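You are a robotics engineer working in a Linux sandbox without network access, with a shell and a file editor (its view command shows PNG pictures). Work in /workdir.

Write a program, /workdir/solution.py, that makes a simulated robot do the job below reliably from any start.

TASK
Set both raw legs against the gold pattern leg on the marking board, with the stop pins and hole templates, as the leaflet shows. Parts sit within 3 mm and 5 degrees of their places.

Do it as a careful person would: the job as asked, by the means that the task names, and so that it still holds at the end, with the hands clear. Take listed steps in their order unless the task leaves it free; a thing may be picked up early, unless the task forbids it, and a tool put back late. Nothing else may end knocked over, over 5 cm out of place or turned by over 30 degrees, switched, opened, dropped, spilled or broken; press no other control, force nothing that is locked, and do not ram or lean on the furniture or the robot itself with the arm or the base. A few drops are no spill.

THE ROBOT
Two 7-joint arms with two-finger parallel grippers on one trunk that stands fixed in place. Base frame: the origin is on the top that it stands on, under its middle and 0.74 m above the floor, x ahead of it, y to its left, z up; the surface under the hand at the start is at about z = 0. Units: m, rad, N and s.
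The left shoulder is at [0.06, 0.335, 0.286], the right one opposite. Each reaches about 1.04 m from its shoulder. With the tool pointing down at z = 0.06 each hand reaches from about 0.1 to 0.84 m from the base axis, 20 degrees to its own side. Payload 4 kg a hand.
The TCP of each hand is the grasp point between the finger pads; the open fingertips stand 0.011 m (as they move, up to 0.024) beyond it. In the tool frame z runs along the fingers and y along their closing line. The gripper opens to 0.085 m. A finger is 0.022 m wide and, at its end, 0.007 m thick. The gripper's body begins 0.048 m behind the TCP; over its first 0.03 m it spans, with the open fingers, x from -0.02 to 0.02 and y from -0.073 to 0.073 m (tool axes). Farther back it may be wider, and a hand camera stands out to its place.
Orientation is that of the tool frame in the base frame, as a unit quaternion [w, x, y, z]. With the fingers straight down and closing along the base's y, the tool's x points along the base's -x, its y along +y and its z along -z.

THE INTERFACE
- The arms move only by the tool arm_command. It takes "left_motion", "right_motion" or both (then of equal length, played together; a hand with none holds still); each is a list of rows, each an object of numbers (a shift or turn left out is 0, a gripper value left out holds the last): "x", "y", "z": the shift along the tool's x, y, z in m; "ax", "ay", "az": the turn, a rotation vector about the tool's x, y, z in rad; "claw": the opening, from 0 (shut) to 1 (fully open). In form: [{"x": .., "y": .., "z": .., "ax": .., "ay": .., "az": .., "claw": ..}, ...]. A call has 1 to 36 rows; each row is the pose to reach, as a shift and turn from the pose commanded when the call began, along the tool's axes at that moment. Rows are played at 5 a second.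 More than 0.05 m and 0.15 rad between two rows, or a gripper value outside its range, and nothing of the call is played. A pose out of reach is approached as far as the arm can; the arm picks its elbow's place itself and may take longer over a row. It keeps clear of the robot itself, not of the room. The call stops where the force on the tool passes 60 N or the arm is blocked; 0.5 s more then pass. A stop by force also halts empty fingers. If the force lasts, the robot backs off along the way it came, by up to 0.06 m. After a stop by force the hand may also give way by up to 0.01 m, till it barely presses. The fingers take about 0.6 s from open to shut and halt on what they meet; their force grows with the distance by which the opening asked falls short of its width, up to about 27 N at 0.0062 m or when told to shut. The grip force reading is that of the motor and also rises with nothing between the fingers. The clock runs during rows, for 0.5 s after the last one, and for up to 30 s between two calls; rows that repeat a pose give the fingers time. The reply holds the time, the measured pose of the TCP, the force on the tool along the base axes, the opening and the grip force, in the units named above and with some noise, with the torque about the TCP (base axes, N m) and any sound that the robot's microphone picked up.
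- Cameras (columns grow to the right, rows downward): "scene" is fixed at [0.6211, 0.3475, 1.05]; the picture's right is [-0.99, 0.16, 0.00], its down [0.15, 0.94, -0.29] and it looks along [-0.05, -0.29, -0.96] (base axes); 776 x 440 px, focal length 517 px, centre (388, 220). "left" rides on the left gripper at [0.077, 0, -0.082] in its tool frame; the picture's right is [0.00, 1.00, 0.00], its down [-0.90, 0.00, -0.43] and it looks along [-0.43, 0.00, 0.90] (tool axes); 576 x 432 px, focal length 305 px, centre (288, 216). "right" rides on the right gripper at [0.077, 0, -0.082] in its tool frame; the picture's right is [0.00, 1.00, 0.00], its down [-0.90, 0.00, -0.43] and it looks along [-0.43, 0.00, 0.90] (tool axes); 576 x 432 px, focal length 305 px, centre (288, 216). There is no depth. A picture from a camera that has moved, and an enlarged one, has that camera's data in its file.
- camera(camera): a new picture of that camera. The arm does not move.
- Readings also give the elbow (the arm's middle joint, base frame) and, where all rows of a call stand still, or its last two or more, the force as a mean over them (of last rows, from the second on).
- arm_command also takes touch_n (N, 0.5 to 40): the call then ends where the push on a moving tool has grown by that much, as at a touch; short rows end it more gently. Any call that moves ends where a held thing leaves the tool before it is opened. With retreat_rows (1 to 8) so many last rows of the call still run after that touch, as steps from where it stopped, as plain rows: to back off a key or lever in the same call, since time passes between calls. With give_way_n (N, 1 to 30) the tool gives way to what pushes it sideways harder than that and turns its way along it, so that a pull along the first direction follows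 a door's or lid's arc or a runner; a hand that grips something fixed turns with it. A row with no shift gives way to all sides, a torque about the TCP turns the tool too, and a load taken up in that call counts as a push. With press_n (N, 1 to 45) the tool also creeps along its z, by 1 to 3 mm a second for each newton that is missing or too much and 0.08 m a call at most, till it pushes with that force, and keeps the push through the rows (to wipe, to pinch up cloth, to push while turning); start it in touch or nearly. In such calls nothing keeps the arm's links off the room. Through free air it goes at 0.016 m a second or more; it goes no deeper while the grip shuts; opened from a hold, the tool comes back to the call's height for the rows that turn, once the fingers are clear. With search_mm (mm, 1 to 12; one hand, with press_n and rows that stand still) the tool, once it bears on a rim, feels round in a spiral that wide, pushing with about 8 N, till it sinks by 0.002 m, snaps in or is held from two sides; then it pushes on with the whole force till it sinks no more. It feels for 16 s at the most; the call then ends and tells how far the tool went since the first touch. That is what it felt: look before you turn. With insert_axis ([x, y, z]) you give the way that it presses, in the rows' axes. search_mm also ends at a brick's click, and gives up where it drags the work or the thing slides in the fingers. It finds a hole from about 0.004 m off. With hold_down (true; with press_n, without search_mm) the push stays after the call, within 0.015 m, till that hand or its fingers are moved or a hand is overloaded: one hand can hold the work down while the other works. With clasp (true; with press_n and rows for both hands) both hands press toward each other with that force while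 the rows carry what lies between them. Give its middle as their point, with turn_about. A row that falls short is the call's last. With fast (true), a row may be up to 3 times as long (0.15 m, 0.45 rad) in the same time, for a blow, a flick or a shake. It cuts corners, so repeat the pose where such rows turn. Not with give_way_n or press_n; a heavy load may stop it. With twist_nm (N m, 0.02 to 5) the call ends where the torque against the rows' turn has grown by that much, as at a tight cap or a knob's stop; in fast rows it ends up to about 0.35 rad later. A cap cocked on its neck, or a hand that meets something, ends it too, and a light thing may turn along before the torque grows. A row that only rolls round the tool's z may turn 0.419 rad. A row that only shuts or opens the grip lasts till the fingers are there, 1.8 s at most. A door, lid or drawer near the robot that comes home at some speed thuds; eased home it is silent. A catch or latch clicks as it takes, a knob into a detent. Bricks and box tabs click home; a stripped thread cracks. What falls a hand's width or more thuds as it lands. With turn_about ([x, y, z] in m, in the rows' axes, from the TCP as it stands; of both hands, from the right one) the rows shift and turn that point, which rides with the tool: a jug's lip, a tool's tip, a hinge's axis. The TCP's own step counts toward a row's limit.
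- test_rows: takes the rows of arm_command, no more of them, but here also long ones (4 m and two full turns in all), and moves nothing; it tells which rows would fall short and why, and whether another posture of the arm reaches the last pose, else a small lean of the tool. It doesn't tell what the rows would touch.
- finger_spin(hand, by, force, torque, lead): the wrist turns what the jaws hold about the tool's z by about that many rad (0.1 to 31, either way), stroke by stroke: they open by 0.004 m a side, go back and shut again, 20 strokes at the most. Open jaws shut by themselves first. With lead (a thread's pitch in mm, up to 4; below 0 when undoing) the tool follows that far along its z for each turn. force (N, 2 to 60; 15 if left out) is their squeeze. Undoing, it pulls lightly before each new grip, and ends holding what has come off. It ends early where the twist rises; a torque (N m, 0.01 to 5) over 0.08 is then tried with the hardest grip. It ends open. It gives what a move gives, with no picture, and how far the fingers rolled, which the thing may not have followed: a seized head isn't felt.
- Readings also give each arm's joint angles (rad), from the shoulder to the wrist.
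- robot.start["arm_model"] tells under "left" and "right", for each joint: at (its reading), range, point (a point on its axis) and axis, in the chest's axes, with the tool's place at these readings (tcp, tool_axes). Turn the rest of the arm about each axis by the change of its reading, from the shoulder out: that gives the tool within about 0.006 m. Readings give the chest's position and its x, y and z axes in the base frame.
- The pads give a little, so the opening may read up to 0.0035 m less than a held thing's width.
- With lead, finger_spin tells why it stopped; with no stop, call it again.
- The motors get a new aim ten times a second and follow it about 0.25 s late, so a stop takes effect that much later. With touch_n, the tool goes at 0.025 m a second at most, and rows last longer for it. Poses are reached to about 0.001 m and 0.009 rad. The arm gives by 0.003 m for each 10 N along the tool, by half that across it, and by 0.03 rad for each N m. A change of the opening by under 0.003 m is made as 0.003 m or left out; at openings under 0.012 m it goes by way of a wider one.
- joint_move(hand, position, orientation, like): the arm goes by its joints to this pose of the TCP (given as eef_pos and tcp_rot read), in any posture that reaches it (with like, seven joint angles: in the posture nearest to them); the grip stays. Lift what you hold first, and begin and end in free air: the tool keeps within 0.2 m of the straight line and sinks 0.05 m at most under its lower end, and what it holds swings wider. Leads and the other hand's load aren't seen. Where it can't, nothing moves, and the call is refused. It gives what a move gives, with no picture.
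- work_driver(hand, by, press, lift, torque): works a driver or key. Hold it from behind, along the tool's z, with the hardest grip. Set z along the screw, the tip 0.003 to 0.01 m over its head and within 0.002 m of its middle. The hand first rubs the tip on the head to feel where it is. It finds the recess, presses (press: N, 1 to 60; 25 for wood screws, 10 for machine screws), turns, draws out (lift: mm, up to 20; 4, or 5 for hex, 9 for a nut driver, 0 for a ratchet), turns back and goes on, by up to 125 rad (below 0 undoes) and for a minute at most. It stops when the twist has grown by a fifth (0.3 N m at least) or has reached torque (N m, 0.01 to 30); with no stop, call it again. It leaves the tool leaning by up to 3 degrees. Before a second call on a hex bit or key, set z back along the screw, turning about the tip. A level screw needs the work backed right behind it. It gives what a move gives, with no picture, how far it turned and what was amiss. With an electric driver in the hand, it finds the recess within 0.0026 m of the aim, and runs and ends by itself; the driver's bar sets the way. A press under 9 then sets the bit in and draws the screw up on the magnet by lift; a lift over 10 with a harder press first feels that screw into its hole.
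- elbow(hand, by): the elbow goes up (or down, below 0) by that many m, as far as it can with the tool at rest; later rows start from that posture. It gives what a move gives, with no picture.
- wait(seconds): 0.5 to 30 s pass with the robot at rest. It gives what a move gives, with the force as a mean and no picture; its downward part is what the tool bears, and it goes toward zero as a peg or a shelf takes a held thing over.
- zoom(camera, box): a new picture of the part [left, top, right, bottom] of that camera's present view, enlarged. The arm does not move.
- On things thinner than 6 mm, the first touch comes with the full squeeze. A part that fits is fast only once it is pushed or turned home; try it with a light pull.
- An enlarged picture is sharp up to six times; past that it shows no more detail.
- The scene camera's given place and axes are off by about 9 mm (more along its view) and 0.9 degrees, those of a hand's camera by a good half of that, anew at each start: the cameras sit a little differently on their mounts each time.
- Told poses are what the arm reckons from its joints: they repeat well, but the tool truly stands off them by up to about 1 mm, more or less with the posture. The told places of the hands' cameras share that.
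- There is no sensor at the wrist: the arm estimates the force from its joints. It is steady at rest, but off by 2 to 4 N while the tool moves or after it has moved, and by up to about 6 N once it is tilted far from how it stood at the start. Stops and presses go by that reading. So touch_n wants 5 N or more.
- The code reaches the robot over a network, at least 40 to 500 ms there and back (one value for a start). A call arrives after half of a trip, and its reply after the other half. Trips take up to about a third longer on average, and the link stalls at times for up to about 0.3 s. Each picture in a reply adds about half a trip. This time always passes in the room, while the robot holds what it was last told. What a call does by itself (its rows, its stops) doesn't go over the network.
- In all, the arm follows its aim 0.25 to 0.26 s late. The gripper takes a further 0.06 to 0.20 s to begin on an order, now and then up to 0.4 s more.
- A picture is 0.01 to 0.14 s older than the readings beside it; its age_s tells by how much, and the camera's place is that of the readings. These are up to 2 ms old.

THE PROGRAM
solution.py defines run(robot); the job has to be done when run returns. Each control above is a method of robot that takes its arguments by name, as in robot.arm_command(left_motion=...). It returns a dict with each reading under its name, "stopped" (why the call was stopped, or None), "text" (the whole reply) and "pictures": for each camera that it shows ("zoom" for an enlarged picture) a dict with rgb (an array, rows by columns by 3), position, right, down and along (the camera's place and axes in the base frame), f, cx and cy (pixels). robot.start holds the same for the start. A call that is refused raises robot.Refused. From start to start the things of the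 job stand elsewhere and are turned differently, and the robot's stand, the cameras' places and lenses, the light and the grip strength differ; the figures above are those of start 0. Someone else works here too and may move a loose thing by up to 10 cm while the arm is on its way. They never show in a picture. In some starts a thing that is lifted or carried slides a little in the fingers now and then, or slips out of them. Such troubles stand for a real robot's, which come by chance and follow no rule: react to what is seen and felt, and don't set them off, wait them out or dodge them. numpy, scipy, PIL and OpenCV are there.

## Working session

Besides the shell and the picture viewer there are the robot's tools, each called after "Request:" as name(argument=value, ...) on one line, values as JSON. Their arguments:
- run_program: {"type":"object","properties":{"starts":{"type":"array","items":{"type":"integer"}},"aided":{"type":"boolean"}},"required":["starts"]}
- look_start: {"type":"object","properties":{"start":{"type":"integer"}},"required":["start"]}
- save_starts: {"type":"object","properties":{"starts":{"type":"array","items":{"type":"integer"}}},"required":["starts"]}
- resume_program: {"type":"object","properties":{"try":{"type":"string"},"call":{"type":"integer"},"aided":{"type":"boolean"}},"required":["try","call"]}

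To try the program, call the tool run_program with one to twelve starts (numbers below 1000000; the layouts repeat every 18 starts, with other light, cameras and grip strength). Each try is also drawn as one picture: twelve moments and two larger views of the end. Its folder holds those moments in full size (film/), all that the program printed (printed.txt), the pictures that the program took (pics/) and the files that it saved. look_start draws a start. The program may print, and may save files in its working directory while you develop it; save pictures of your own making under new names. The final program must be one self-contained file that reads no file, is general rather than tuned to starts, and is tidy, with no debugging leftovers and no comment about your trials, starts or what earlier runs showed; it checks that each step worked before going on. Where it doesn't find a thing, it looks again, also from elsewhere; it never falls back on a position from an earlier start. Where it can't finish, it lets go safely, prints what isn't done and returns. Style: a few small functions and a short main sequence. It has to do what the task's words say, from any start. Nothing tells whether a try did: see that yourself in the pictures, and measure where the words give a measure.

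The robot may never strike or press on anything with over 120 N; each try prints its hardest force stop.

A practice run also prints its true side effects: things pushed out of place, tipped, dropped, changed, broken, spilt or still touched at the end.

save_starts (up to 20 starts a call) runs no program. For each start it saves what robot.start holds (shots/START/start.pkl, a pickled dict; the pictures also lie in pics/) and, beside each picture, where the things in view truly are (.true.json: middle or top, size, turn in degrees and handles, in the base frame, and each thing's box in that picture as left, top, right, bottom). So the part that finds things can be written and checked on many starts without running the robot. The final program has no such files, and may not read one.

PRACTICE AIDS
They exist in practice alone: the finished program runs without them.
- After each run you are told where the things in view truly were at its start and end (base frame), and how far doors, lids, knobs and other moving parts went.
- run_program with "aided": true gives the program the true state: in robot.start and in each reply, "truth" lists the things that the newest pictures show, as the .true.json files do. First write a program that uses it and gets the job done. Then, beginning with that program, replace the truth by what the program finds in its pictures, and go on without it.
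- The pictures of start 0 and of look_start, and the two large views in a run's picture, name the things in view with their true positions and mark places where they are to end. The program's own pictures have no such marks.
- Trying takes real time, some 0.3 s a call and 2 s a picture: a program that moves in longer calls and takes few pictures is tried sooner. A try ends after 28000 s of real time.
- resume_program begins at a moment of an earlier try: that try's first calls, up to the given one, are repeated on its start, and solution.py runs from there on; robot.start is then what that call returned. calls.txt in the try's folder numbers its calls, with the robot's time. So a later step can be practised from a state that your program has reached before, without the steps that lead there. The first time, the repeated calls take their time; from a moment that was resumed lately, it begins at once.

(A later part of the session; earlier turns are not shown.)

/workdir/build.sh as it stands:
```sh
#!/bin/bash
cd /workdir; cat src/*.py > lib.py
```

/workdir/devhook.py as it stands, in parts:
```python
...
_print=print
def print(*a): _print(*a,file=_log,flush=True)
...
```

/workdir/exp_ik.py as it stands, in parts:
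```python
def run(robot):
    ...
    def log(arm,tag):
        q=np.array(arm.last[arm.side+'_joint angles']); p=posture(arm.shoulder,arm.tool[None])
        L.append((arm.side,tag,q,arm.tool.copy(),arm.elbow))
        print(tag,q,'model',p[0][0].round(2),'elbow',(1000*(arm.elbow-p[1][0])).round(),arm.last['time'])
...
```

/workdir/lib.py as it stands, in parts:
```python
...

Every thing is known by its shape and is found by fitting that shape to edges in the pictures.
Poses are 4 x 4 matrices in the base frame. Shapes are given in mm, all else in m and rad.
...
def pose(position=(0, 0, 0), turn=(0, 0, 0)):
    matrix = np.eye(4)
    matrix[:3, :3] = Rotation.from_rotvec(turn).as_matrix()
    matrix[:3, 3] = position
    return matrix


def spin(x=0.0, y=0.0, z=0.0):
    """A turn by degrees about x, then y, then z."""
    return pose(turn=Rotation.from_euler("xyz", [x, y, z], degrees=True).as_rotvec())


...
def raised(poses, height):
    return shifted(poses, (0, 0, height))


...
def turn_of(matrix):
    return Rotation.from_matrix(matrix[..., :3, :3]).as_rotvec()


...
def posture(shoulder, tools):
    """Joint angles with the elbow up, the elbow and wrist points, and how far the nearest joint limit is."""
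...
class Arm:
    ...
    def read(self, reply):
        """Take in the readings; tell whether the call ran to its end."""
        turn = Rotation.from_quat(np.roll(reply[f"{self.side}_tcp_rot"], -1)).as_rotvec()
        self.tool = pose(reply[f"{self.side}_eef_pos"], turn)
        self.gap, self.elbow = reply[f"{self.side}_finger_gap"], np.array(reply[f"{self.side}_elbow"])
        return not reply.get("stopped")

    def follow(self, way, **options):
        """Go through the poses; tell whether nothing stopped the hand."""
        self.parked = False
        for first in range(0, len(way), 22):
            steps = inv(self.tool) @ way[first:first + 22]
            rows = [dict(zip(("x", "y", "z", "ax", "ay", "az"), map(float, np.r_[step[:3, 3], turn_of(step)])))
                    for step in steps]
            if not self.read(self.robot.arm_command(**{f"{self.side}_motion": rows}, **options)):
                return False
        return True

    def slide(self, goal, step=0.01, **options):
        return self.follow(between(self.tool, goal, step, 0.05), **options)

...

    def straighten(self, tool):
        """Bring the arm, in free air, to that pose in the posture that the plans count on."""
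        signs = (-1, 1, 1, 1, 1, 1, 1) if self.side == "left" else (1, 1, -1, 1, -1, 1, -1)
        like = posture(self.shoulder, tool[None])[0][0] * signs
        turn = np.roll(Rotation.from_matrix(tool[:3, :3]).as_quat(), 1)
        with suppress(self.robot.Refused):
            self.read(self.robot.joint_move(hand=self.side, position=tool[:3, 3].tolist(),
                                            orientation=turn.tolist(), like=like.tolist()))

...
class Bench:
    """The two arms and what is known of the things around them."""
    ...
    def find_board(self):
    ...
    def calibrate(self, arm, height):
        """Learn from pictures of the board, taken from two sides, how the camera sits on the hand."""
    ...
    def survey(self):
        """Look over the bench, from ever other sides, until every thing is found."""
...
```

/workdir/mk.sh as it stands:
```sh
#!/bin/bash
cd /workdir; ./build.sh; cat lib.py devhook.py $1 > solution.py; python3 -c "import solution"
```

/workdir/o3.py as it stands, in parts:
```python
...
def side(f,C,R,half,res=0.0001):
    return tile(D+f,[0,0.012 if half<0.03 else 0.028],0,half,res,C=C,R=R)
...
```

```bash
cd /workdir && cat runs/013_start7/log.txt
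```

```text
start [ 0.017  0.307  0.031  1.349 -0.01   1.487  0.012] model [ 0.    0.31  0.    1.35 -0.    1.49  0.  ] elbow [1. 3. 0.] 9.4
roll+ [-0.024  0.309 -0.031  1.347  0.009  1.487  0.358] model [ 0.    0.31  0.    1.35 -0.    1.49  0.36] elbow [ 1.  9. -0.] 10.8
roll+ [-0.07   0.311 -0.094  1.347  0.03   1.487  0.702] model [ 0.    0.31  0.    1.35 -0.    1.49  0.73] elbow [ 0. 14.  0.] 12.2
roll+ [-0.11   0.314 -0.157  1.347  0.051  1.485  1.042] model [-0.    0.31  0.    1.35  0.    1.49  1.08] elbow [-0. 20. -1.] 13.6
roll+ [-0.155  0.318 -0.222  1.347  0.07   1.485  1.386] model [-0.    0.31  0.    1.35 -0.    1.48  1.45] elbow [ 0. 25. -1.] 14.9
roll+ [-0.201  0.321 -0.286  1.347  0.091  1.484  1.728] model [0.   0.3  0.   1.35 0.   1.48 1.81] elbow [ 1. 32. -1.] 16.3
roll+ [-0.246  0.326 -0.353  1.347  0.112  1.484  2.068] model [-0.    0.3   0.    1.36  0.    1.48  2.17] elbow [ 2. 38. -2.] 17.7
roll+ [-0.29   0.34  -0.422  1.337  0.136  1.494  2.409] model [-0.    0.31  0.    1.35 -0.    1.49  2.53] elbow [ 2. 45. -4.] 19.1
roll- [-0.244  0.332 -0.353  1.339  0.113  1.492  2.066] model [-0.    0.31  0.    1.35  0.    1.48  2.16] elbow [ 3. 38. -3.] 20.5
roll- [-0.201  0.326 -0.288  1.34   0.091  1.491  1.728] model [-0.    0.31  0.    1.35 -0.    1.49  1.81] elbow [ 2. 32. -2.] 21.9
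roll- [-0.159  0.316 -0.223  1.349  0.066  1.48   1.388] model [ 0.    0.3   0.    1.36 -0.    1.48  1.45] elbow [ 2. 26. -1.] 23.4
roll- [-0.115  0.309 -0.159  1.354  0.047  1.478  1.044] model [ 0.    0.3   0.    1.36 -0.    1.48  1.09] elbow [ 1. 20. -0.] 24.8
roll- [-0.073  0.309 -0.098  1.351  0.028  1.48   0.7  ] model [ 0.    0.3   0.    1.36 -0.    1.48  0.72] elbow [ 1. 14. -0.] 26.2
roll- [-0.03   0.304 -0.037  1.356  0.009  1.478  0.354] model [ 0.    0.3   0.    1.36 -0.    1.48  0.36] elbow [ 1.  9. -0.] 27.6
roll- [ 0.014  0.304  0.024  1.358 -0.009  1.478  0.009] model [ 0.    0.3   0.    1.36 -0.    1.48 -0.  ] elbow [ 0.  4. -0.] 29.0
roll- [ 0.056  0.302  0.086  1.36  -0.026  1.478 -0.335] model [ 0.    0.3   0.    1.36 -0.    1.48 -0.36] elbow [ 0. -2. -0.] 30.4
roll- [ 0.099  0.302  0.147  1.361 -0.042  1.478 -0.677] model [-0.    0.3   0.    1.36  0.    1.48 -0.72] elbow [ 0. -7. -0.] 31.8
roll- [ 0.143  0.304  0.208  1.36  -0.061  1.484 -1.023] model [ 0.    0.31  0.    1.35 -0.    1.48 -1.08] elbow [  0. -13.  -0.] 33.2
roll- [ 0.187  0.304  0.269  1.363 -0.079  1.482 -1.368] model [-0.    0.3   0.    1.36  0.    1.48 -1.45] elbow [ -0. -18.  -0.] 34.6
roll- [ 0.23   0.305  0.332  1.365 -0.096  1.484 -1.71 ] model [-0.    0.3   0.    1.35  0.    1.48 -1.81] elbow [  0. -24.  -0.] 36.0
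roll- [ 0.269  0.309  0.394  1.367 -0.122  1.487 -2.049] model [ 0.    0.3   0.    1.36 -0.    1.48 -2.16] elbow [  1. -29.  -1.] 37.4
roll- [ 0.312  0.319  0.459  1.36  -0.141  1.499 -2.391] model [ 0.    0.31  0.    1.35 -0.    1.49 -2.53] elbow [  2. -36.  -2.] 38.8
roll+ [ 0.269  0.311  0.394  1.365 -0.122  1.487 -2.049] model [ 0.    0.3   0.    1.36 -0.    1.48 -2.16] elbow [  2. -29.  -1.] 40.2
roll+ [ 0.223  0.309  0.33   1.36  -0.101  1.491 -1.707] model [ 0.    0.31  0.    1.35 -0.    1.48 -1.8 ] elbow [  1. -23.  -1.] 41.6
roll+ [ 0.182  0.309  0.267  1.356 -0.082  1.491 -1.368] model [ 0.    0.31  0.    1.35 -0.    1.49 -1.45] elbow [  1. -18.  -1.] 43.0
roll+ [ 0.138  0.309  0.204  1.353 -0.063  1.491 -1.023] model [ 0.    0.31  0.    1.35 -0.    1.49 -1.08] elbow [  1. -12.  -1.] 44.4
roll+ [ 0.094  0.305  0.141  1.354 -0.044  1.485 -0.677] model [ 0.    0.31  0.    1.35 -0.    1.48 -0.72] elbow [ 0. -7. -0.] 45.8
roll+ [ 0.052  0.307  0.08   1.354 -0.024  1.485 -0.335] model [ 0.    0.31  0.    1.35 -0.    1.48 -0.36] elbow [ 1. -1.  0.] 47.2
roll+ [ 0.01   0.307  0.017  1.351 -0.003  1.487  0.009] model [-0.    0.31  0.    1.35  0.    1.49  0.  ] elbow [ 0.  4. -0.] 48.6
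start [ 0.01   0.307  0.017  1.351 -0.003  1.487  0.009] model [-0.    0.31  0.    1.35  0.    1.49  0.  ] elbow [ 0.  4. -0.] 49.4
y- [ 0.124  0.318 -0.016  1.335  0.007  1.492 -0.138] model [-0.14  0.32  0.    1.33  0.    1.49 -0.14] elbow [ 1.  7. -1.] 50.8
y- [ 0.236  0.351 -0.044  1.288  0.017  1.506 -0.276] model [-0.27  0.35  0.    1.29  0.    1.51 -0.27] elbow [ 3. 10. -0.] 52.2
y- [ 0.347  0.4   -0.066  1.216  0.028  1.531 -0.408] model [-0.39  0.4   0.    1.22  0.    1.53 -0.39] elbow [ 5. 12. -0.] 53.6
y- [ 0.452  0.466 -0.08   1.114  0.037  1.567 -0.524] model [-0.5   0.46  0.    1.12  0.    1.57 -0.5 ] elbow [ 7. 12. -0.] 55.0
y- [ 0.555  0.553 -0.086  0.97   0.045  1.625 -0.623] model [-0.6   0.55  0.    0.97  0.    1.62 -0.6 ] elbow [ 9. 12. -1.] 56.4
y- [ 0.653  0.667 -0.082  0.77   0.052  1.712 -0.709] model [-0.69  0.66  0.    0.77  0.    1.71 -0.68] elbow [ 9. 11. -0.] 57.8
y+ [ 0.555  0.552 -0.084  0.97   0.044  1.623 -0.623] model [-0.6   0.55  0.    0.97  0.    1.62 -0.6 ] elbow [ 9. 12. -1.] 59.2
y+ [ 0.452  0.464 -0.079  1.114  0.035  1.567 -0.522] model [-0.5   0.46  0.    1.11  0.    1.57 -0.5 ] elbow [ 7. 13. -0.] 60.6
y+ [ 0.346  0.398 -0.065  1.216  0.026  1.529 -0.405] model [-0.39  0.4   0.    1.22  0.    1.53 -0.39] elbow [ 5. 11. -0.] 62.0
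y+ [ 0.236  0.347 -0.044  1.292  0.016  1.504 -0.276] model [-0.27  0.35  0.    1.29  0.    1.5  -0.27] elbow [ 3. 10. -1.] 63.4
y+ [ 0.122  0.318 -0.014  1.335  0.005  1.492 -0.136] model [-0.14  0.32  0.    1.34  0.    1.49 -0.14] elbow [1. 7. 0.] 64.8
y+ [ 0.01   0.307  0.017  1.351 -0.003  1.487  0.009] model [-0.    0.31  0.    1.35  0.    1.49  0.  ] elbow [-0.  4. -0.] 66.2
tiltx [ 0.159  0.318  0.024  1.356  0.202  1.496 -0.155] model [-0.15  0.32  0.    1.36  0.21  1.5  -0.17] elbow [ 1.  3. -1.] 67.6
tiltx [ 0.297  0.36   0.035  1.36   0.389  1.545 -0.302] model [-0.28  0.36  0.    1.36  0.4   1.55 -0.32] elbow [1. 2. 0.] 69.0
tiltx [ 0.426  0.415  0.052  1.384  0.562  1.599 -0.433] model [-0.39  0.42  0.    1.38  0.58  1.61 -0.45] elbow [-0.  0.  0.] 70.4
tiltx [ 0.527  0.494  0.079  1.398  0.7    1.669 -0.536] model [-0.48  0.49  0.    1.4   0.73  1.69 -0.56] elbow [-2. -4. -0.] 71.8
tiltx- [ 0.422  0.415  0.052  1.377  0.557  1.602 -0.428] model [-0.39  0.42  0.    1.38  0.57  1.61 -0.45] elbow [-0. -0.  0.] 73.2
tiltx- [ 0.298  0.356  0.035  1.365  0.391  1.539 -0.304] model [-0.28  0.36  0.    1.37  0.4   1.54 -0.32] elbow [ 1.  2. -0.] 74.7
tiltx- [ 0.159  0.318  0.024  1.354  0.202  1.499 -0.155] model [-0.15  0.32  0.    1.36  0.21  1.5  -0.16] elbow [ 1.  3. -0.] 76.1
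tiltx- [ 0.01   0.305  0.017  1.351 -0.005  1.484  0.009] model [ 0.    0.3   0.    1.35 -0.    1.48  0.  ] elbow [-0.  4. -0.] 77.5
rest [ 0.01   0.305  0.017  1.353 -0.003  1.484  0.007] model [-0.    0.3   0.    1.35  0.    1.48 -0.  ] elbow [ 1.  4. -0.] 78.9
rest [ 0.01   0.305  0.017  1.353 -0.003  1.484  0.007] model [-0.    0.3   0.    1.35  0.    1.48 -0.  ] elbow [ 1.  4. -0.] 80.3
rest [ 0.01   0.305  0.017  1.353 -0.003  1.484  0.007] model [-0.    0.3   0.    1.35  0.    1.48 -0.  ] elbow [ 1.  4. -0.] 81.7
rest [ 0.01   0.305  0.017  1.353 -0.003  1.484  0.007] model [-0.    0.3   0.    1.35  0.    1.48 -0.  ] elbow [ 1.  4. -0.] 83.1
```

```bash
cd /workdir && cat > exp_ik2.py <<'EOF'

_L=[]
def _follow(self,way,**o):
    self.parked=False
    for first in range(0,len(way),3):
        steps = inv(self.tool) @ way[first:first + 3]
        rows = [dict(zip(("x", "y", "z", "ax", "ay", "az"), map(float, np.r_[step[:3, 3], turn_of(step)]))) for step in steps]
        if not self.read(self.robot.arm_command(**{f"{self.side}_motion": rows}, **o)): return False
        q=np.array(self.last[self.side+'_joint angles']); p=posture(self.shoulder,self.tool[None])
        _L.append((self.side,way[first:first+3],q,self.tool.copy()))
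        print('     ',self.side[0],q,'model',p[0][0].round(2),'elbow',(1000*(self.elbow-p[1][0])).round(),'slack %.2f'%p[3][0])
    return True
Arm.follow=_follow
def run(robot):
  try:
    bench=Bench(robot)
    bench.find_board()
    for arm in bench.arms: bench.calibrate(arm,0.43)
    bench.survey()
    for arm in bench.arms[::-1]: bench.calibrate(arm,0.16)
  except Exception as e:
    import traceback; print(traceback.format_exc()); _print('EXC',repr(e))
  _pk.dump((_L,{k:v for k,v in robot.start.items() if k!='pictures'}),open('ik.pk','wb'))
EOF
./mk.sh exp_ik2.py
```

```text
(no output)
```

Request:
run_program(starts=[9])

```text
start 9: the program ran to its end; ended at 320 s after 215 calls; force stops 0; side effects: none; picture: runs/014_start9/film.png
truly, at the start (base frame, m): gold pattern leg middle [0.445, -0.246, 0.089], turned 171.0 degrees; raw leg middle [0.303, 0.221, 0.089], turned -94.0 degrees; stop pin middle [0.166, -0.187, 0.028], turned -57.0 degrees; hole template middle [0.286, -0.358, 0.011], turned -62.0 degrees; raw leg middle [0.498, 0.332, 0.089], turned -64.0 degrees; stop pin middle [0.278, -0.314, 0.008], turned -11.0 degrees; hole template middle [0.486, -0.363, 0.011], turned 28.0 degrees; leaflet middle [0.652, 0.006, 0.133], turned -86.0 degrees; pin block middle [0.308, -0.227, 0.011], turned -98.0 degrees
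truly, at the end (base frame, m): gold pattern leg middle [0.445, -0.246, 0.089], turned 171.0 degrees; raw leg middle [0.303, 0.221, 0.089], turned -94.0 degrees; stop pin middle [0.166, -0.187, 0.028], turned -57.0 degrees; hole template middle [0.286, -0.358, 0.011], turned -62.0 degrees; raw leg middle [0.416, 0.296, 0.089], turned -61.0 degrees; stop pin middle [0.278, -0.314, 0.008], turned -11.0 degrees; hole template middle [0.486, -0.363, 0.011], turned 28.0 degrees; pin block middle [0.308, -0.227, 0.011], turned -98.0 degrees; leaflet middle [0.652, 0.006, 0.133], turned -86.0 degrees
```

```bash
cd /workdir && grep -n "travel" runs/014_start9/log.txt; tail -62 runs/014_start9/log.txt | grep -v FOUND
```

```text
7:  travel left [402. 126. 348.] tilt 0 err 0.3mm 4.8mrad elbow 5 t 25.6 cpu 0.2
16:  travel right [  60. -530.  456.] tilt 0 err 0.4mm 5.3mrad elbow 8 t 41.3 cpu 0.3
18:  travel left [412. 118. 361.] tilt 0 err 0.6mm 7.4mrad elbow 3 t 42.8 cpu 0.1
30:  travel left [228. -37. 361.] tilt 0 err 0.5mm 3.3mrad elbow 9 t 61.8 cpu 0.4
45:  travel left [ 60. 530. 456.] tilt 0 err 0.7mm 4.0mrad elbow 8 t 85.8 cpu 0.4
60:  travel right [225.  48. 361.] tilt 0 err 0.4mm 4.2mrad elbow 11 t 109.5 cpu 0.5
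72:  travel right [ 409. -107.  361.] tilt 0 err 0.4mm 6.3mrad elbow 5 t 128.9 cpu 0.4
77:  travel right [439.  27. 320.] tilt 30 err 1.0mm 4.9mrad elbow 17 t 134.7 cpu 0.1
99:  travel right [ 315. -242.  320.] tilt 30 err 0.6mm 4.2mrad elbow 5 t 162.7 cpu 0.1
116:  travel right [  60. -530.  456.] tilt 0 err 0.3mm 5.7mrad elbow 11 t 189.2 cpu 0.6
125:  travel left [315. 255. 320.] tilt 30 err 0.8mm 9.0mrad elbow 309 t 200.6 cpu 0.5
136:  travel left [ 60. 530. 456.] tilt 0 err 0.6mm 0.0mrad elbow 20 t 216.8 cpu 0.6
152:  travel right [346.   6.  91.] tilt 0 err 1.3mm 6.0mrad elbow 172 t 239.4 cpu 0.8
164:  travel right [345.   7.  91.] tilt 0 err 0.7mm 2.8mrad elbow 17 t 255.8 cpu 0.1
180:  travel right [  60. -530.  456.] tilt 0 err 0.5mm 2.8mrad elbow 8 t 281.4 cpu 0.9
194:  travel left [344.   6.  91.] tilt 0 err 0.8mm 3.4mrad elbow 110 t 302.8 cpu 0.8
206:  travel left [345.   7.  91.] tilt 0 err 0.7mm 5.2mrad elbow 311 t 319.0 cpu 0.1
      r [-0.3    0.438 -0.857  1.759  0.361  1.112  1.105] model [ 0.31  0.31  0.    1.78  0.    1.06 -1.47] elbow [ 43. -98. -18.] slack 0.70
      r [-0.122  0.525 -0.888  1.742  0.454  1.096  1.148] model [ 0.48  0.37  0.    1.76 -0.    1.01 -1.58] elbow [  69. -103.  -26.] slack 0.72
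      r [ 0.042  0.606 -0.915  1.717  0.534  1.089  1.208] model [ 0.63  0.43  0.    1.74 -0.    0.97 -1.7 ] elbow [  94. -102.  -33.] slack 0.74
      r [ 0.204  0.679 -0.939  1.696  0.614  1.082  1.276] model [ 0.79  0.48  0.    1.72 -0.    0.93 -1.82] elbow [119. -93. -43.] slack 0.73
      r [ 0.286  0.766 -0.922  1.763  0.714  0.991  1.262] model [ 0.86  0.56  0.    1.79  0.01  0.8  -1.9 ] elbow [133. -94. -51.] slack 0.60
      r [ 0.304  0.794 -0.895  1.808  0.766  0.927  1.253] model [ 0.86  0.59  0.    1.83  0.    0.72 -1.94] elbow [133. -97. -52.] slack 0.52
  travel right [346.   6.  91.] tilt 0 err 1.3mm 6.0mrad elbow 172 t 239.4 cpu 0.8
      r [ 0.344  0.757 -0.817  1.813  0.707  0.887  1.007] model [ 0.87  0.59  0.    1.83 -0.    0.72 -1.63] elbow [120. -89. -41.] slack 0.52
      r [ 0.387  0.721 -0.73   1.815  0.623  0.843  0.724] model [ 0.86  0.59  0.    1.83  0.01  0.72 -1.29] elbow [106. -80. -31.] slack 0.52
      r [ 0.452  0.695 -0.628  1.806  0.543  0.822  0.438] model [ 0.87  0.59  0.    1.82 -0.    0.73 -0.92] elbow [ 91. -68. -24.] slack 0.53
      r [ 0.506  0.66  -0.534  1.822  0.459  0.778  0.157] model [ 0.87  0.59  0.    1.84  0.    0.71 -0.57] elbow [ 75. -59. -17.] slack 0.51
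      r [ 0.576  0.641 -0.431  1.815  0.374  0.768 -0.127] model [ 0.87  0.59  0.    1.83 -0.01  0.72 -0.2 ] elbow [ 61. -48. -11.] slack 0.52
      r [ 0.641  0.623 -0.335  1.819  0.29   0.752 -0.4  ] model [ 0.87  0.59  0.    1.83 -0.01  0.72  0.14] elbow [ 48. -38.  -6.] slack 0.52
      r [ 0.696  0.607 -0.239  1.822  0.197  0.735 -0.67 ] model [0.86 0.59 0.   1.83 0.   0.72 0.49] elbow [ 35. -28.  -4.] slack 0.52
      r [ 0.756  0.6   -0.162  1.824  0.14   0.731 -0.972] model [ 0.87  0.59  0.    1.83 -0.    0.73  0.85] elbow [ 25. -21.  -2.] slack 0.53
      r [ 0.827  0.588 -0.058  1.833  0.051  0.721 -1.258] model [ 0.87  0.58  0.    1.83 -0.    0.72  1.21] elbow [ 12. -10.  -1.] slack 0.52
      r [ 0.895  0.588  0.042  1.833 -0.033  0.721 -1.527] model [ 0.87  0.59  0.    1.83 -0.    0.72  1.56] elbow [-1.  1.  0.] slack 0.52
      r [ 0.962  0.588  0.141  1.834 -0.119  0.73  -1.803] model [0.87 0.59 0.   1.83 0.   0.73 1.91] elbow [-13.  11.  -1.] slack 0.53
  travel right [345.   7.  91.] tilt 0 err 0.7mm 2.8mrad elbow 17 t 255.8 cpu 0.1
calib right [-0.2  2.5 -2. ] [-3.5 -1.  -0.8] marking board [344.7   6.3  13. ] yaw 0.1 tilt 0.0 wood [4.57 0.12 0.21]
      r [ 0.979  0.483  0.161  1.77  -0.096  0.897 -1.822] model [0.87 0.48 0.   1.76 0.   0.89 1.91] elbow [-12.  10.  -0.] slack 0.69
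      r [ 0.846  0.428  0.187  1.789 -0.098  0.934 -1.7  ] model [0.71 0.43 0.   1.78 0.   0.93 1.8 ] elbow [-12.  13.  -1.] slack 0.70
      r [ 0.714  0.367  0.22   1.808 -0.098  0.981 -1.566] model [0.55 0.37 0.   1.8  0.   0.98 1.67] elbow [-9. 16. -1.] slack 0.68
      r [ 0.588  0.305  0.262  1.824 -0.093  1.023 -1.435] model [ 0.39  0.3   0.    1.82 -0.    1.02  1.54] elbow [-7. 18. -0.] slack 0.66
      r [ 0.466  0.243  0.312  1.833 -0.082  1.084 -1.314] model [ 0.22  0.24  0.    1.82 -0.    1.08  1.41] elbow [-4. 19. -0.] slack 0.66
      r [ 0.344  0.182  0.37   1.833 -0.073  1.147 -1.169] model [0.04 0.18 0.   1.82 0.   1.14 1.26] elbow [-1. 18. -1.] slack 0.66
      r [ 0.236  0.105  0.438  1.841 -0.051  1.204 -1.054] model [-0.15  0.11  0.    1.83  0.    1.2   1.12] elbow [ 2. 12. -0.] slack 0.65
      r [ 0.138  0.038  0.508  1.827 -0.017  1.281 -0.934] model [-0.34  0.05  0.    1.81 -0.    1.28  0.97] elbow [ 1.  4. -0.] slack 0.67
      r [ 0.049 -0.04   0.583  1.808  0.024  1.368 -0.817] model [-0.55 -0.02 -0.    1.79 -0.    1.37  0.8 ] elbow [ -6. -11.  -1.] slack 0.58
      r [-0.03  -0.117  0.66   1.772  0.068  1.468 -0.721] model [-0.77 -0.07 -0.    1.76  0.    1.47  0.63] elbow [-23. -26.  -1.] slack 0.48
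      r [-0.091 -0.227  0.698  1.738  0.145  1.576 -0.67 ] model [-1.   -0.14 -0.    1.72  0.    1.56  0.45] elbow [-59. -49.  -6.] slack 0.39
      r [-0.12  -0.34   0.721  1.682  0.225  1.712 -0.654] model [-1.24 -0.2  -0.    1.67  0.    1.67  0.26] elbow [-109.  -68.  -15.] slack 0.28
      r [-0.195 -0.438  0.682  1.599  0.288  1.881 -0.639] model [-1.5  -0.24 -0.    1.58 -0.    1.8   0.05] elbow [-166.  -72.  -26.] slack 0.15
      r [-0.195 -0.471  0.668  1.611  0.305  1.902 -0.658] model [-1.56 -0.25 -0.    1.59 -0.01  1.8   0.01] elbow [-183.  -76.  -31.] slack 0.15
  travel right [  60. -530.  456.] tilt 0 err 0.5mm 2.8mrad elbow 8 t 281.4 cpu 0.9
      l [-1.365 -0.206 -0.035  1.684 -0.002  1.67  -0.188] model [ 1.31 -0.21 -0.    1.69  0.    1.67 -0.21] elbow [-1.  1.  0.] slack 0.28
      l [-1.281 -0.157 -0.161  1.756 -0.026  1.538 -0.337] model [ 1.07 -0.16 -0.    1.76 -0.    1.54 -0.38] elbow [ 8. -5. -0.] slack 0.41
      l [-1.183 -0.096 -0.293  1.813 -0.026  1.419 -0.522] model [ 0.85 -0.1  -0.    1.82  0.    1.42 -0.57] elbow [ 6. -6.  1.] slack 0.53
      l [-1.065 -0.024 -0.419  1.855 -0.007  1.306 -0.717] model [ 0.63 -0.03 -0.    1.87  0.    1.31 -0.74] elbow [ 0. -1. -0.] slack 0.61
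      l [-0.93   0.058 -0.522  1.885  0.031  1.204 -0.925] model [ 0.43  0.04  0.    1.9   0.    1.2  -0.89] elbow [-6. 15. -0.] slack 0.58
      l [-0.822  0.168 -0.679  1.895  0.117  1.126 -1.183] model [ 0.23  0.12  0.    1.91  0.    1.12 -1.06] elbow [-8. 42. -3.] slack 0.57
      l [-0.621  0.255 -0.703  1.913  0.187  1.038 -1.405] model [ 0.04  0.19  0.    1.93 -0.    1.02 -1.2 ] elbow [ 2. 62. -6.] slack 0.55
      l [-0.429  0.347 -0.73   1.918  0.278  0.974 -1.627] model [-0.14  0.26  0.    1.94 -0.    0.94 -1.34] elbow [ 18.  79. -10.] slack 0.54
      l [-0.201  0.428 -0.693  1.906  0.337  0.929 -1.822] model [-0.32  0.34  0.    1.92  0.    0.88 -1.49] elbow [ 34.  84. -13.] slack 0.56
      l [ 0.003  0.503 -0.67   1.897  0.405  0.878 -2.005] model [-0.49  0.41  0.    1.92  0.    0.82 -1.62] elbow [ 52.  84. -15.] slack 0.56
      l [ 0.183  0.572 -0.654  1.881  0.45   0.836 -2.161] model [-0.64  0.47  0.    1.9  -0.01  0.77 -1.72] elbow [ 68.  80. -19.] slack 0.57
      l [ 0.401  0.639 -0.595  1.848  0.487  0.81  -2.311] model [-0.8   0.55  0.    1.87  0.01  0.73 -1.87] elbow [ 78.  68. -19.] slack 0.53
      l [ 0.445  0.665 -0.607  1.85   0.52   0.791 -2.374] model [-0.85  0.57  0.    1.87  0.    0.7  -1.9 ] elbow [ 85.  67. -21.] slack 0.50
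  travel left [344.   6.  91.] tilt 0 err 0.8mm 3.4mrad elbow 110 t 302.8 cpu 0.8
      l [ 0.393  0.689 -0.689  1.848  0.59   0.817 -2.075] model [-0.85  0.57  0.    1.87 -0.    0.7  -1.53] elbow [ 97.  76. -27.] slack 0.50
      l [ 0.337  0.728 -0.789  1.847  0.674  0.859 -1.787] model [-0.85  0.57  0.    1.87 -0.    0.71 -1.18] elbow [113.  87. -37.] slack 0.51
      l [ 0.288  0.77  -0.885  1.845  0.757  0.902 -1.497] model [-0.85  0.57  0.    1.87  0.    0.7  -0.81] elbow [131.  96. -49.] slack 0.50
      l [ 0.248  0.808 -0.96   1.841  0.813  0.942 -1.189] model [-0.85  0.57  0.    1.86 -0.01  0.7  -0.45] elbow [142. 105. -60.] slack 0.50
      l [ 0.209  0.853 -1.047  1.845  0.892  0.997 -0.897] model [-0.85  0.57  0.    1.87  0.    0.7  -0.1 ] elbow [159. 113. -74.] slack 0.50
      l [ 0.176  0.906 -1.129  1.845  0.958  1.054 -0.586] model [-0.85  0.57  0.    1.87 -0.    0.7   0.27] elbow [174. 121. -90.] slack 0.50
      l [ 0.164  0.946 -1.187  1.838  0.998  1.108 -0.267] model [-0.85  0.57  0.    1.86  0.    0.71  0.62] elbow [ 185.  126. -103.] slack 0.51
      l [ 0.138  1.005 -1.264  1.833  1.052  1.173  0.066] model [-0.84  0.57  0.    1.86 -0.01  0.71  1.  ] elbow [ 198.  133. -123.] slack 0.51
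      l [ 0.126  1.051 -1.321  1.836  1.103  1.225  0.382] model [-0.85  0.57  0.    1.87 -0.    0.7   1.35] elbow [ 209.  135. -139.] slack 0.50
      l [ 0.115  1.093 -1.379  1.838  1.143  1.281  0.709] model [-0.85  0.57  0.    1.87 -0.    0.71  1.71] elbow [ 219.  138. -155.] slack 0.51
      l [ 0.108  1.115 -1.407  1.843  1.162  1.306  0.935] model [-0.85  0.57  0.    1.87 -0.    0.7   1.95] elbow [ 224.  140. -164.] slack 0.50
  travel left [345.   7.  91.] tilt 0 err 0.7mm 5.2mrad elbow 311 t 319.0 cpu 0.1
calib left [-0.7  5.  -5.4] [-0.1 -2.7 -3.7] marking board [345.    3.9  13. ] yaw -0.0 tilt 0.0 wood [4.33 0.23 0.25]
```

```bash
cd /workdir && cat > exp_ik.py <<'EOF'

def run(robot):
    bench=Bench(robot); L=[]
    def log(arm,tag):
        q=np.array(arm.last[arm.side+'_joint angles']); p=posture(arm.shoulder,arm.tool[None])
        print(tag,q,'model',p[0][0].round(2),'elbow',(1000*(arm.elbow-p[1][0])).round(),arm.last['time'],(arm.tool[:3,3]*1000).round(1),arm.last['text'][:150].replace('\n',' '))
    arm=bench.arms[0]
    arm.slide(raised(arm.tool,0.1),0.025)
    T=pose((0.345,0.0,0.3))@spin(x=180)@spin(z=-90)
    arm.straighten(T); log(arm,'start')
    arm.slide(raised(arm.tool,-0.2),0.025); log(arm,'low')
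    for by in (0.02,0.05,0.3):
        arm.follow([arm.tool@spin(z=6.9*i) for i in range(1,22)]); log(arm,'roll+')
        for k in range(3):
            arm.read(robot.elbow(hand='left',by=by)); log(arm,'elbow %.2f'%by)
        arm.follow([arm.tool@spin(z=-6.9*i) for i in range(1,22)]); log(arm,'roll-')
        for k in range(3):
            arm.read(robot.elbow(hand='left',by=by)); log(arm,'elbow %.2f'%by)
    arm.follow([arm.tool@spin(z=6.9*i) for i in range(1,22)]); log(arm,'roll+')
    arm.straighten(arm.tool); log(arm,'straighten')
EOF
./mk.sh exp_ik.py
```

```text
(no output)
```

Request:
run_program(starts=[7])

```text
start 7: the program ran to its end; ended at 74 s after 29 calls; force stops 0; side effects: none; picture: runs/015_start7/film.png
truly, at the start (base frame, m): gold pattern leg middle [0.434, -0.224, 0.089], turned 14.0 degrees; raw leg middle [0.397, 0.175, 0.089], turned -163.0 degrees; stop pin middle [0.25, -0.189, 0.028], turned 111.0 degrees; hole template middle [0.139, -0.434, 0.011], turned 23.0 degrees; raw leg middle [0.4, 0.337, 0.089], turned 89.0 degrees; stop pin middle [0.154, -0.279, 0.028], turned -127.0 degrees; hole template middle [0.304, -0.445, 0.011], turned -24.0 degrees; leaflet middle [0.61, -0.033, 0.133], turned -90.0 degrees
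truly, at the end (base frame, m): gold pattern leg middle [0.434, -0.224, 0.089], turned 14.0 degrees; raw leg middle [0.397, 0.175, 0.089], turned -163.0 degrees; stop pin middle [0.25, -0.189, 0.028], turned 111.0 degrees; hole template middle [0.139, -0.434, 0.011], turned 23.0 degrees; raw leg middle [0.4, 0.337, 0.089], turned 89.0 degrees; stop pin middle [0.154, -0.279, 0.028], turned -127.0 degrees; hole template middle [0.304, -0.445, 0.011], turned -24.0 degrees; leaflet middle [0.61, -0.033, 0.133], turned -90.0 degrees; pin block middle [0.23, -0.28, 0.011], turned -90.0 degrees
```

```bash
cd /workdir && cat runs/015_start7/log.txt
```

```text
start [ 0.871  0.316  0.019  1.497 -0.002  1.326 -2.419] model [-0.86  0.32  0.    1.5   0.    1.33 -2.43] elbow [4. 2. 0.] 16.3 [345.7   0.1 300.3] time: 16.3 left_eef_pos: [0.3457, 0.0001, 0.3003] left_tcp_rot: [0.001, 0.708, 0.706, 0.002] left_force: [1.8, -0.2, 0.3] left_moment: [0.11, 0.25, 0.
low [ 0.878  0.56   0.026  1.841 -0.016  0.74  -2.41 ] model [-0.86  0.56  0.    1.84  0.01  0.74 -2.43] elbow [ 1.  1. -0.] 18.5 [344.4   0.  100.1] time: 18.5 left_eef_pos: [0.3444, 0.0, 0.1001] left_tcp_rot: [-0.001, 0.708, 0.706, 0.002] left_force: [1.7, -1.2, -0.1] left_moment: [0.36, 0.14, 0.1
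roll+ [ 0.412  0.677 -0.681  1.822  0.56   0.845 -0.414] model [-0.86  0.56  0.    1.84  0.01  0.74  0.09] elbow [ 95.  72. -26.] 23.3 [344.5  -0.3 100.3] time: 23.3 left_eef_pos: [0.3445, -0.0003, 0.1003] left_tcp_rot: [-0.002, 0.888, -0.46, 0.001] left_force: [0.7, -0.1, -0.1] left_moment: [0.09, 0.06,
elbow 0.02 [ 0.567  0.611 -0.429  1.827  0.349  0.782 -0.223] model [-0.86  0.56  0.    1.84  0.    0.74  0.09] elbow [ 59.  46. -10.] 24.7 [344.4  -0.4 100.3] time: 24.7 left_eef_pos: [0.3444, -0.0004, 0.1003] left_tcp_rot: [-0.001, 0.888, -0.46, 0.0] left_force: [0.8, 0.0, 0.6] left_moment: [-0.03, 0.14, -0
elbow 0.02 [ 0.679  0.583 -0.262  1.833  0.213  0.756 -0.099] model [-0.86  0.56  0.    1.84  0.01  0.74  0.09] elbow [37. 30. -4.] 25.9 [344.5  -0.3 100.4] time: 25.9 left_eef_pos: [0.3445, -0.0003, 0.1004] left_tcp_rot: [-0.002, 0.888, -0.46, 0.0] left_force: [1.0, -0.3, -0.1] left_moment: [0.04, 0.14, -
elbow 0.02 [ 0.679  0.583 -0.262  1.833  0.213  0.756 -0.099] model [-0.86  0.56  0.    1.84  0.01  0.74  0.09] elbow [37. 30. -4.] 26.8 [344.4  -0.3 100.2] time: 26.8 left_eef_pos: [0.3444, -0.0003, 0.1002] left_tcp_rot: [-0.002, 0.888, -0.46, 0.0] left_force: [0.9, -0.2, -0.1] left_moment: [0.02, 0.13, -
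roll- [ 1.162  0.585  0.44   1.859 -0.342  0.77  -2.112] model [-0.86  0.56  0.    1.85  0.    0.73 -2.44] elbow [-47. -43.  -7.] 31.6 [344.1  -0.3  99.6] time: 31.6 left_eef_pos: [0.3441, -0.0003, 0.0996] left_tcp_rot: [0.002, 0.706, 0.708, 0.001] left_force: [1.1, -0.2, 0.3] left_moment: [0.1, 0.17, 0.
elbow 0.02 [ 1.016  0.562  0.225  1.852 -0.175  0.744 -2.265] model [-0.86  0.56  0.    1.85  0.    0.73 -2.44] elbow [-22. -19.  -2.] 32.9 [344.3  -0.4 100.1] time: 32.9 left_eef_pos: [0.3443, -0.0004, 0.1001] left_tcp_rot: [0.002, 0.707, 0.707, 0.001] left_force: [0.6, -0.4, -0.1] left_moment: [0.09, 0.04, 
elbow 0.02 [ 1.016  0.564  0.227  1.852 -0.176  0.744 -2.264] model [-0.86  0.56  0.    1.85  0.    0.73 -2.44] elbow [-22. -20.  -2.] 33.8 [344.2  -0.3 100. ] time: 33.8 left_eef_pos: [0.3442, -0.0003, 0.1] left_tcp_rot: [0.002, 0.707, 0.707, 0.001] left_force: [0.7, -0.3, -0.1] left_moment: [0.07, 0.04, -0.
elbow 0.02 [ 1.016  0.564  0.227  1.852 -0.176  0.744 -2.264] model [-0.86  0.56  0.    1.85  0.    0.73 -2.44] elbow [-22. -20.  -2.] 34.7 [344.2  -0.3 100. ] time: 34.7 left_eef_pos: [0.3442, -0.0003, 0.1] left_tcp_rot: [0.002, 0.707, 0.707, 0.001] left_force: [0.5, -0.3, -0.2] left_moment: [0.07, 0.03, -0.
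roll+ [ 0.539  0.618 -0.471  1.831  0.384  0.782 -0.251] model [-0.86  0.56  0.    1.84  0.    0.74  0.1 ] elbow [ 65.  50. -11.] 39.5 [343.9  -0.4 100.2] time: 39.5 left_eef_pos: [0.3439, -0.0004, 0.1002] left_tcp_rot: [0.0, 0.887, -0.462, 0.001] left_force: [0.5, -0.5, 0.9] left_moment: [0.06, -0.02, -
elbow 0.05 [ 0.644  0.588 -0.312  1.834  0.253  0.756 -0.134] model [-0.86  0.56  0.    1.84  0.    0.74  0.1 ] elbow [43. 35. -5.] 40.7 [344.3  -0.3 100.1] time: 40.7 left_eef_pos: [0.3443, -0.0003, 0.1001] left_tcp_rot: [0.0, 0.887, -0.461, 0.001] left_force: [1.0, -0.2, 1.4] left_moment: [0.17, 0.08, -0
elbow 0.05 [ 0.827  0.562 -0.045  1.843  0.038  0.737  0.066] model [-0.86  0.56  0.    1.84  0.    0.74  0.1 ] elbow [10.  9. -0.] 42.0 [344.1  -0.3 100.1] time: 42.0 left_eef_pos: [0.3441, -0.0003, 0.1001] left_tcp_rot: [0.0, 0.887, -0.461, 0.001] left_force: [1.1, -0.6, 1.0] left_moment: [0.25, 0.28, 0.
elbow 0.05 [ 0.826  0.562 -0.045  1.843  0.038  0.737  0.065] model [-0.86  0.56  0.    1.84  0.    0.74  0.1 ] elbow [10.  9. -0.] 42.9 [344.2  -0.3 100. ] time: 42.9 left_eef_pos: [0.3442, -0.0003, 0.1] left_tcp_rot: [0.0, 0.887, -0.461, 0.001] left_force: [1.1, -0.6, 1.2] left_moment: [0.23, 0.29, 0.02]
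roll- [ 1.302  0.625  0.654  1.862 -0.504  0.822 -1.955] model [-0.86  0.56  0.    1.84  0.    0.73 -2.43] elbow [-72. -69. -17.] 47.7 [344.4  -0.3 100.3] time: 47.7 left_eef_pos: [0.3444, -0.0003, 0.1003] left_tcp_rot: [0.002, 0.708, 0.706, 0.001] left_force: [-0.3, -0.8, 0.8] left_moment: [0.1, -0.13, 
elbow 0.05 [ 1.061  0.569  0.293  1.852 -0.227  0.75  -2.218] model [-0.86  0.56  0.    1.84  0.    0.74 -2.44] elbow [-30. -26.  -3.] 49.3 [344.5   0.   99.9] time: 49.3 left_eef_pos: [0.3445, 0.0, 0.0999] left_tcp_rot: [0.001, 0.706, 0.708, 0.001] left_force: [0.0, 1.0, 0.4] left_moment: [0.01, 0.05, -0.11]
elbow 0.05 [ 1.063  0.569  0.295  1.852 -0.229  0.752 -2.218] model [-0.86  0.56  0.    1.84  0.    0.74 -2.44] elbow [-30. -26.  -3.] 50.2 [344.4   0.   99.8] time: 50.2 left_eef_pos: [0.3444, 0.0, 0.0998] left_tcp_rot: [0.001, 0.706, 0.708, 0.001] left_force: [-0.1, 1.0, 0.4] left_moment: [0.02, 0.05, -0.11
elbow 0.05 [ 1.063  0.569  0.295  1.852 -0.229  0.752 -2.218] model [-0.86  0.56  0.    1.84  0.    0.74 -2.44] elbow [-30. -26.  -3.] 51.1 [344.4   0.   99.8] time: 51.1 left_eef_pos: [0.3444, 0.0, 0.0998] left_tcp_rot: [0.001, 0.706, 0.708, 0.001] left_force: [-0.1, 0.9, 0.4] left_moment: [0.02, 0.05, -0.12
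roll+ [ 0.576  0.609 -0.414  1.826  0.335  0.778 -0.208] model [-0.86  0.56  0.    1.84  0.    0.74  0.09] elbow [56. 46. -9.] 55.9 [344.9  -0.4  99.8] time: 55.9 left_eef_pos: [0.3449, -0.0004, 0.0998] left_tcp_rot: [-0.002, 0.887, -0.461, -0.001] left_force: [1.4, 1.0, -0.7] left_moment: [-0.04, 0.3
elbow 0.30 [ 0.674  0.585 -0.269  1.833  0.216  0.756 -0.105] model [-0.86  0.56  0.    1.84 -0.    0.74  0.09] elbow [38. 30. -4.] 57.1 [343.6  -0.4 100. ] time: 57.1 left_eef_pos: [0.3436, -0.0004, 0.1] left_tcp_rot: [0.0, 0.888, -0.459, -0.001] left_force: [1.4, 0.5, -0.2] left_moment: [0.0, 0.28, -0.05
elbow 0.30 [ 0.674  0.585 -0.271  1.833  0.218  0.756 -0.105] model [-0.86  0.56  0.    1.84  0.    0.74  0.09] elbow [38. 31. -4.] 58.0 [343.7  -0.3  99.9] time: 58.0 left_eef_pos: [0.3437, -0.0003, 0.0999] left_tcp_rot: [-0.001, 0.888, -0.459, -0.001] left_force: [1.4, 0.5, -0.2] left_moment: [-0.01, 0.2
elbow 0.30 [ 0.674  0.585 -0.271  1.833  0.218  0.756 -0.105] model [-0.86  0.56  0.    1.84  0.    0.74  0.09] elbow [38. 31. -4.] 58.9 [343.7  -0.2  99.9] time: 58.9 left_eef_pos: [0.3437, -0.0002, 0.0999] left_tcp_rot: [-0.001, 0.888, -0.459, -0.001] left_force: [1.4, 0.5, -0.2] left_moment: [-0.01, 0.2
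roll- [ 1.157  0.583  0.433  1.857 -0.337  0.771 -2.117] model [-0.86  0.56  0.    1.84  0.    0.74 -2.44] elbow [-45. -41.  -6.] 63.7 [343.7  -0.4 100.2] time: 63.7 left_eef_pos: [0.3437, -0.0004, 0.1002] left_tcp_rot: [0.001, 0.706, 0.708, 0.0] left_force: [1.0, 0.2, 0.5] left_moment: [0.02, 0.2, -0.08
elbow 0.30 [ 1.009  0.564  0.218  1.85  -0.171  0.745 -2.269] model [-0.86  0.56  0.    1.84  0.    0.74 -2.43] elbow [-20. -19.  -1.] 65.0 [343.9  -0.4 100.2] time: 65.0 left_eef_pos: [0.3439, -0.0004, 0.1002] left_tcp_rot: [0.001, 0.707, 0.707, 0.0] left_force: [1.1, 0.5, 0.7] left_moment: [0.04, 0.2, 0.01]
elbow 0.30 [ 1.011  0.564  0.22   1.85  -0.171  0.745 -2.269] model [-0.86  0.56  0.    1.84  0.    0.74 -2.43] elbow [-20. -18.  -1.] 65.9 [343.7  -0.4 100.1] time: 65.9 left_eef_pos: [0.3437, -0.0004, 0.1001] left_tcp_rot: [0.001, 0.707, 0.707, 0.0] left_force: [1.1, 0.5, 0.5] left_moment: [0.04, 0.2, -0.01
elbow 0.30 [ 1.011  0.564  0.22   1.85  -0.171  0.745 -2.269] model [-0.86  0.56  0.    1.84  0.    0.74 -2.43] elbow [-20. -18.  -1.] 66.8 [343.8  -0.4 100.1] time: 66.8 left_eef_pos: [0.3438, -0.0004, 0.1001] left_tcp_rot: [0.001, 0.707, 0.707, 0.0] left_force: [1.1, 0.5, 0.4] left_moment: [0.05, 0.2, 0.0] 
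roll+ [ 0.538  0.621 -0.476  1.827  0.393  0.789 -0.26 ] model [-0.86  0.56  0.    1.84  0.01  0.74  0.09] elbow [ 66.  51. -12.] 71.6 [344.1  -0.2  99.8] time: 71.6 left_eef_pos: [0.3441, -0.0002, 0.0998] left_tcp_rot: [-0.002, 0.887, -0.462, 0.0] left_force: [1.0, 0.8, 1.2] left_moment: [0.03, 0.11, 0.
straighten [ 0.855  0.564 -0.005  1.838  0.005  0.742  0.098] model [-0.86  0.56  0.    1.84 -0.    0.74  0.1 ] elbow [6. 4. 0.] 73.6 [344.   -0.7 100. ] time: 73.6 left_eef_pos: [0.344, -0.0007, 0.1] left_tcp_rot: [0.0, 0.887, -0.462, -0.001] left_force: [-1.3, -1.0, 0.1] left_moment: [0.25, -0.15, -0.
```

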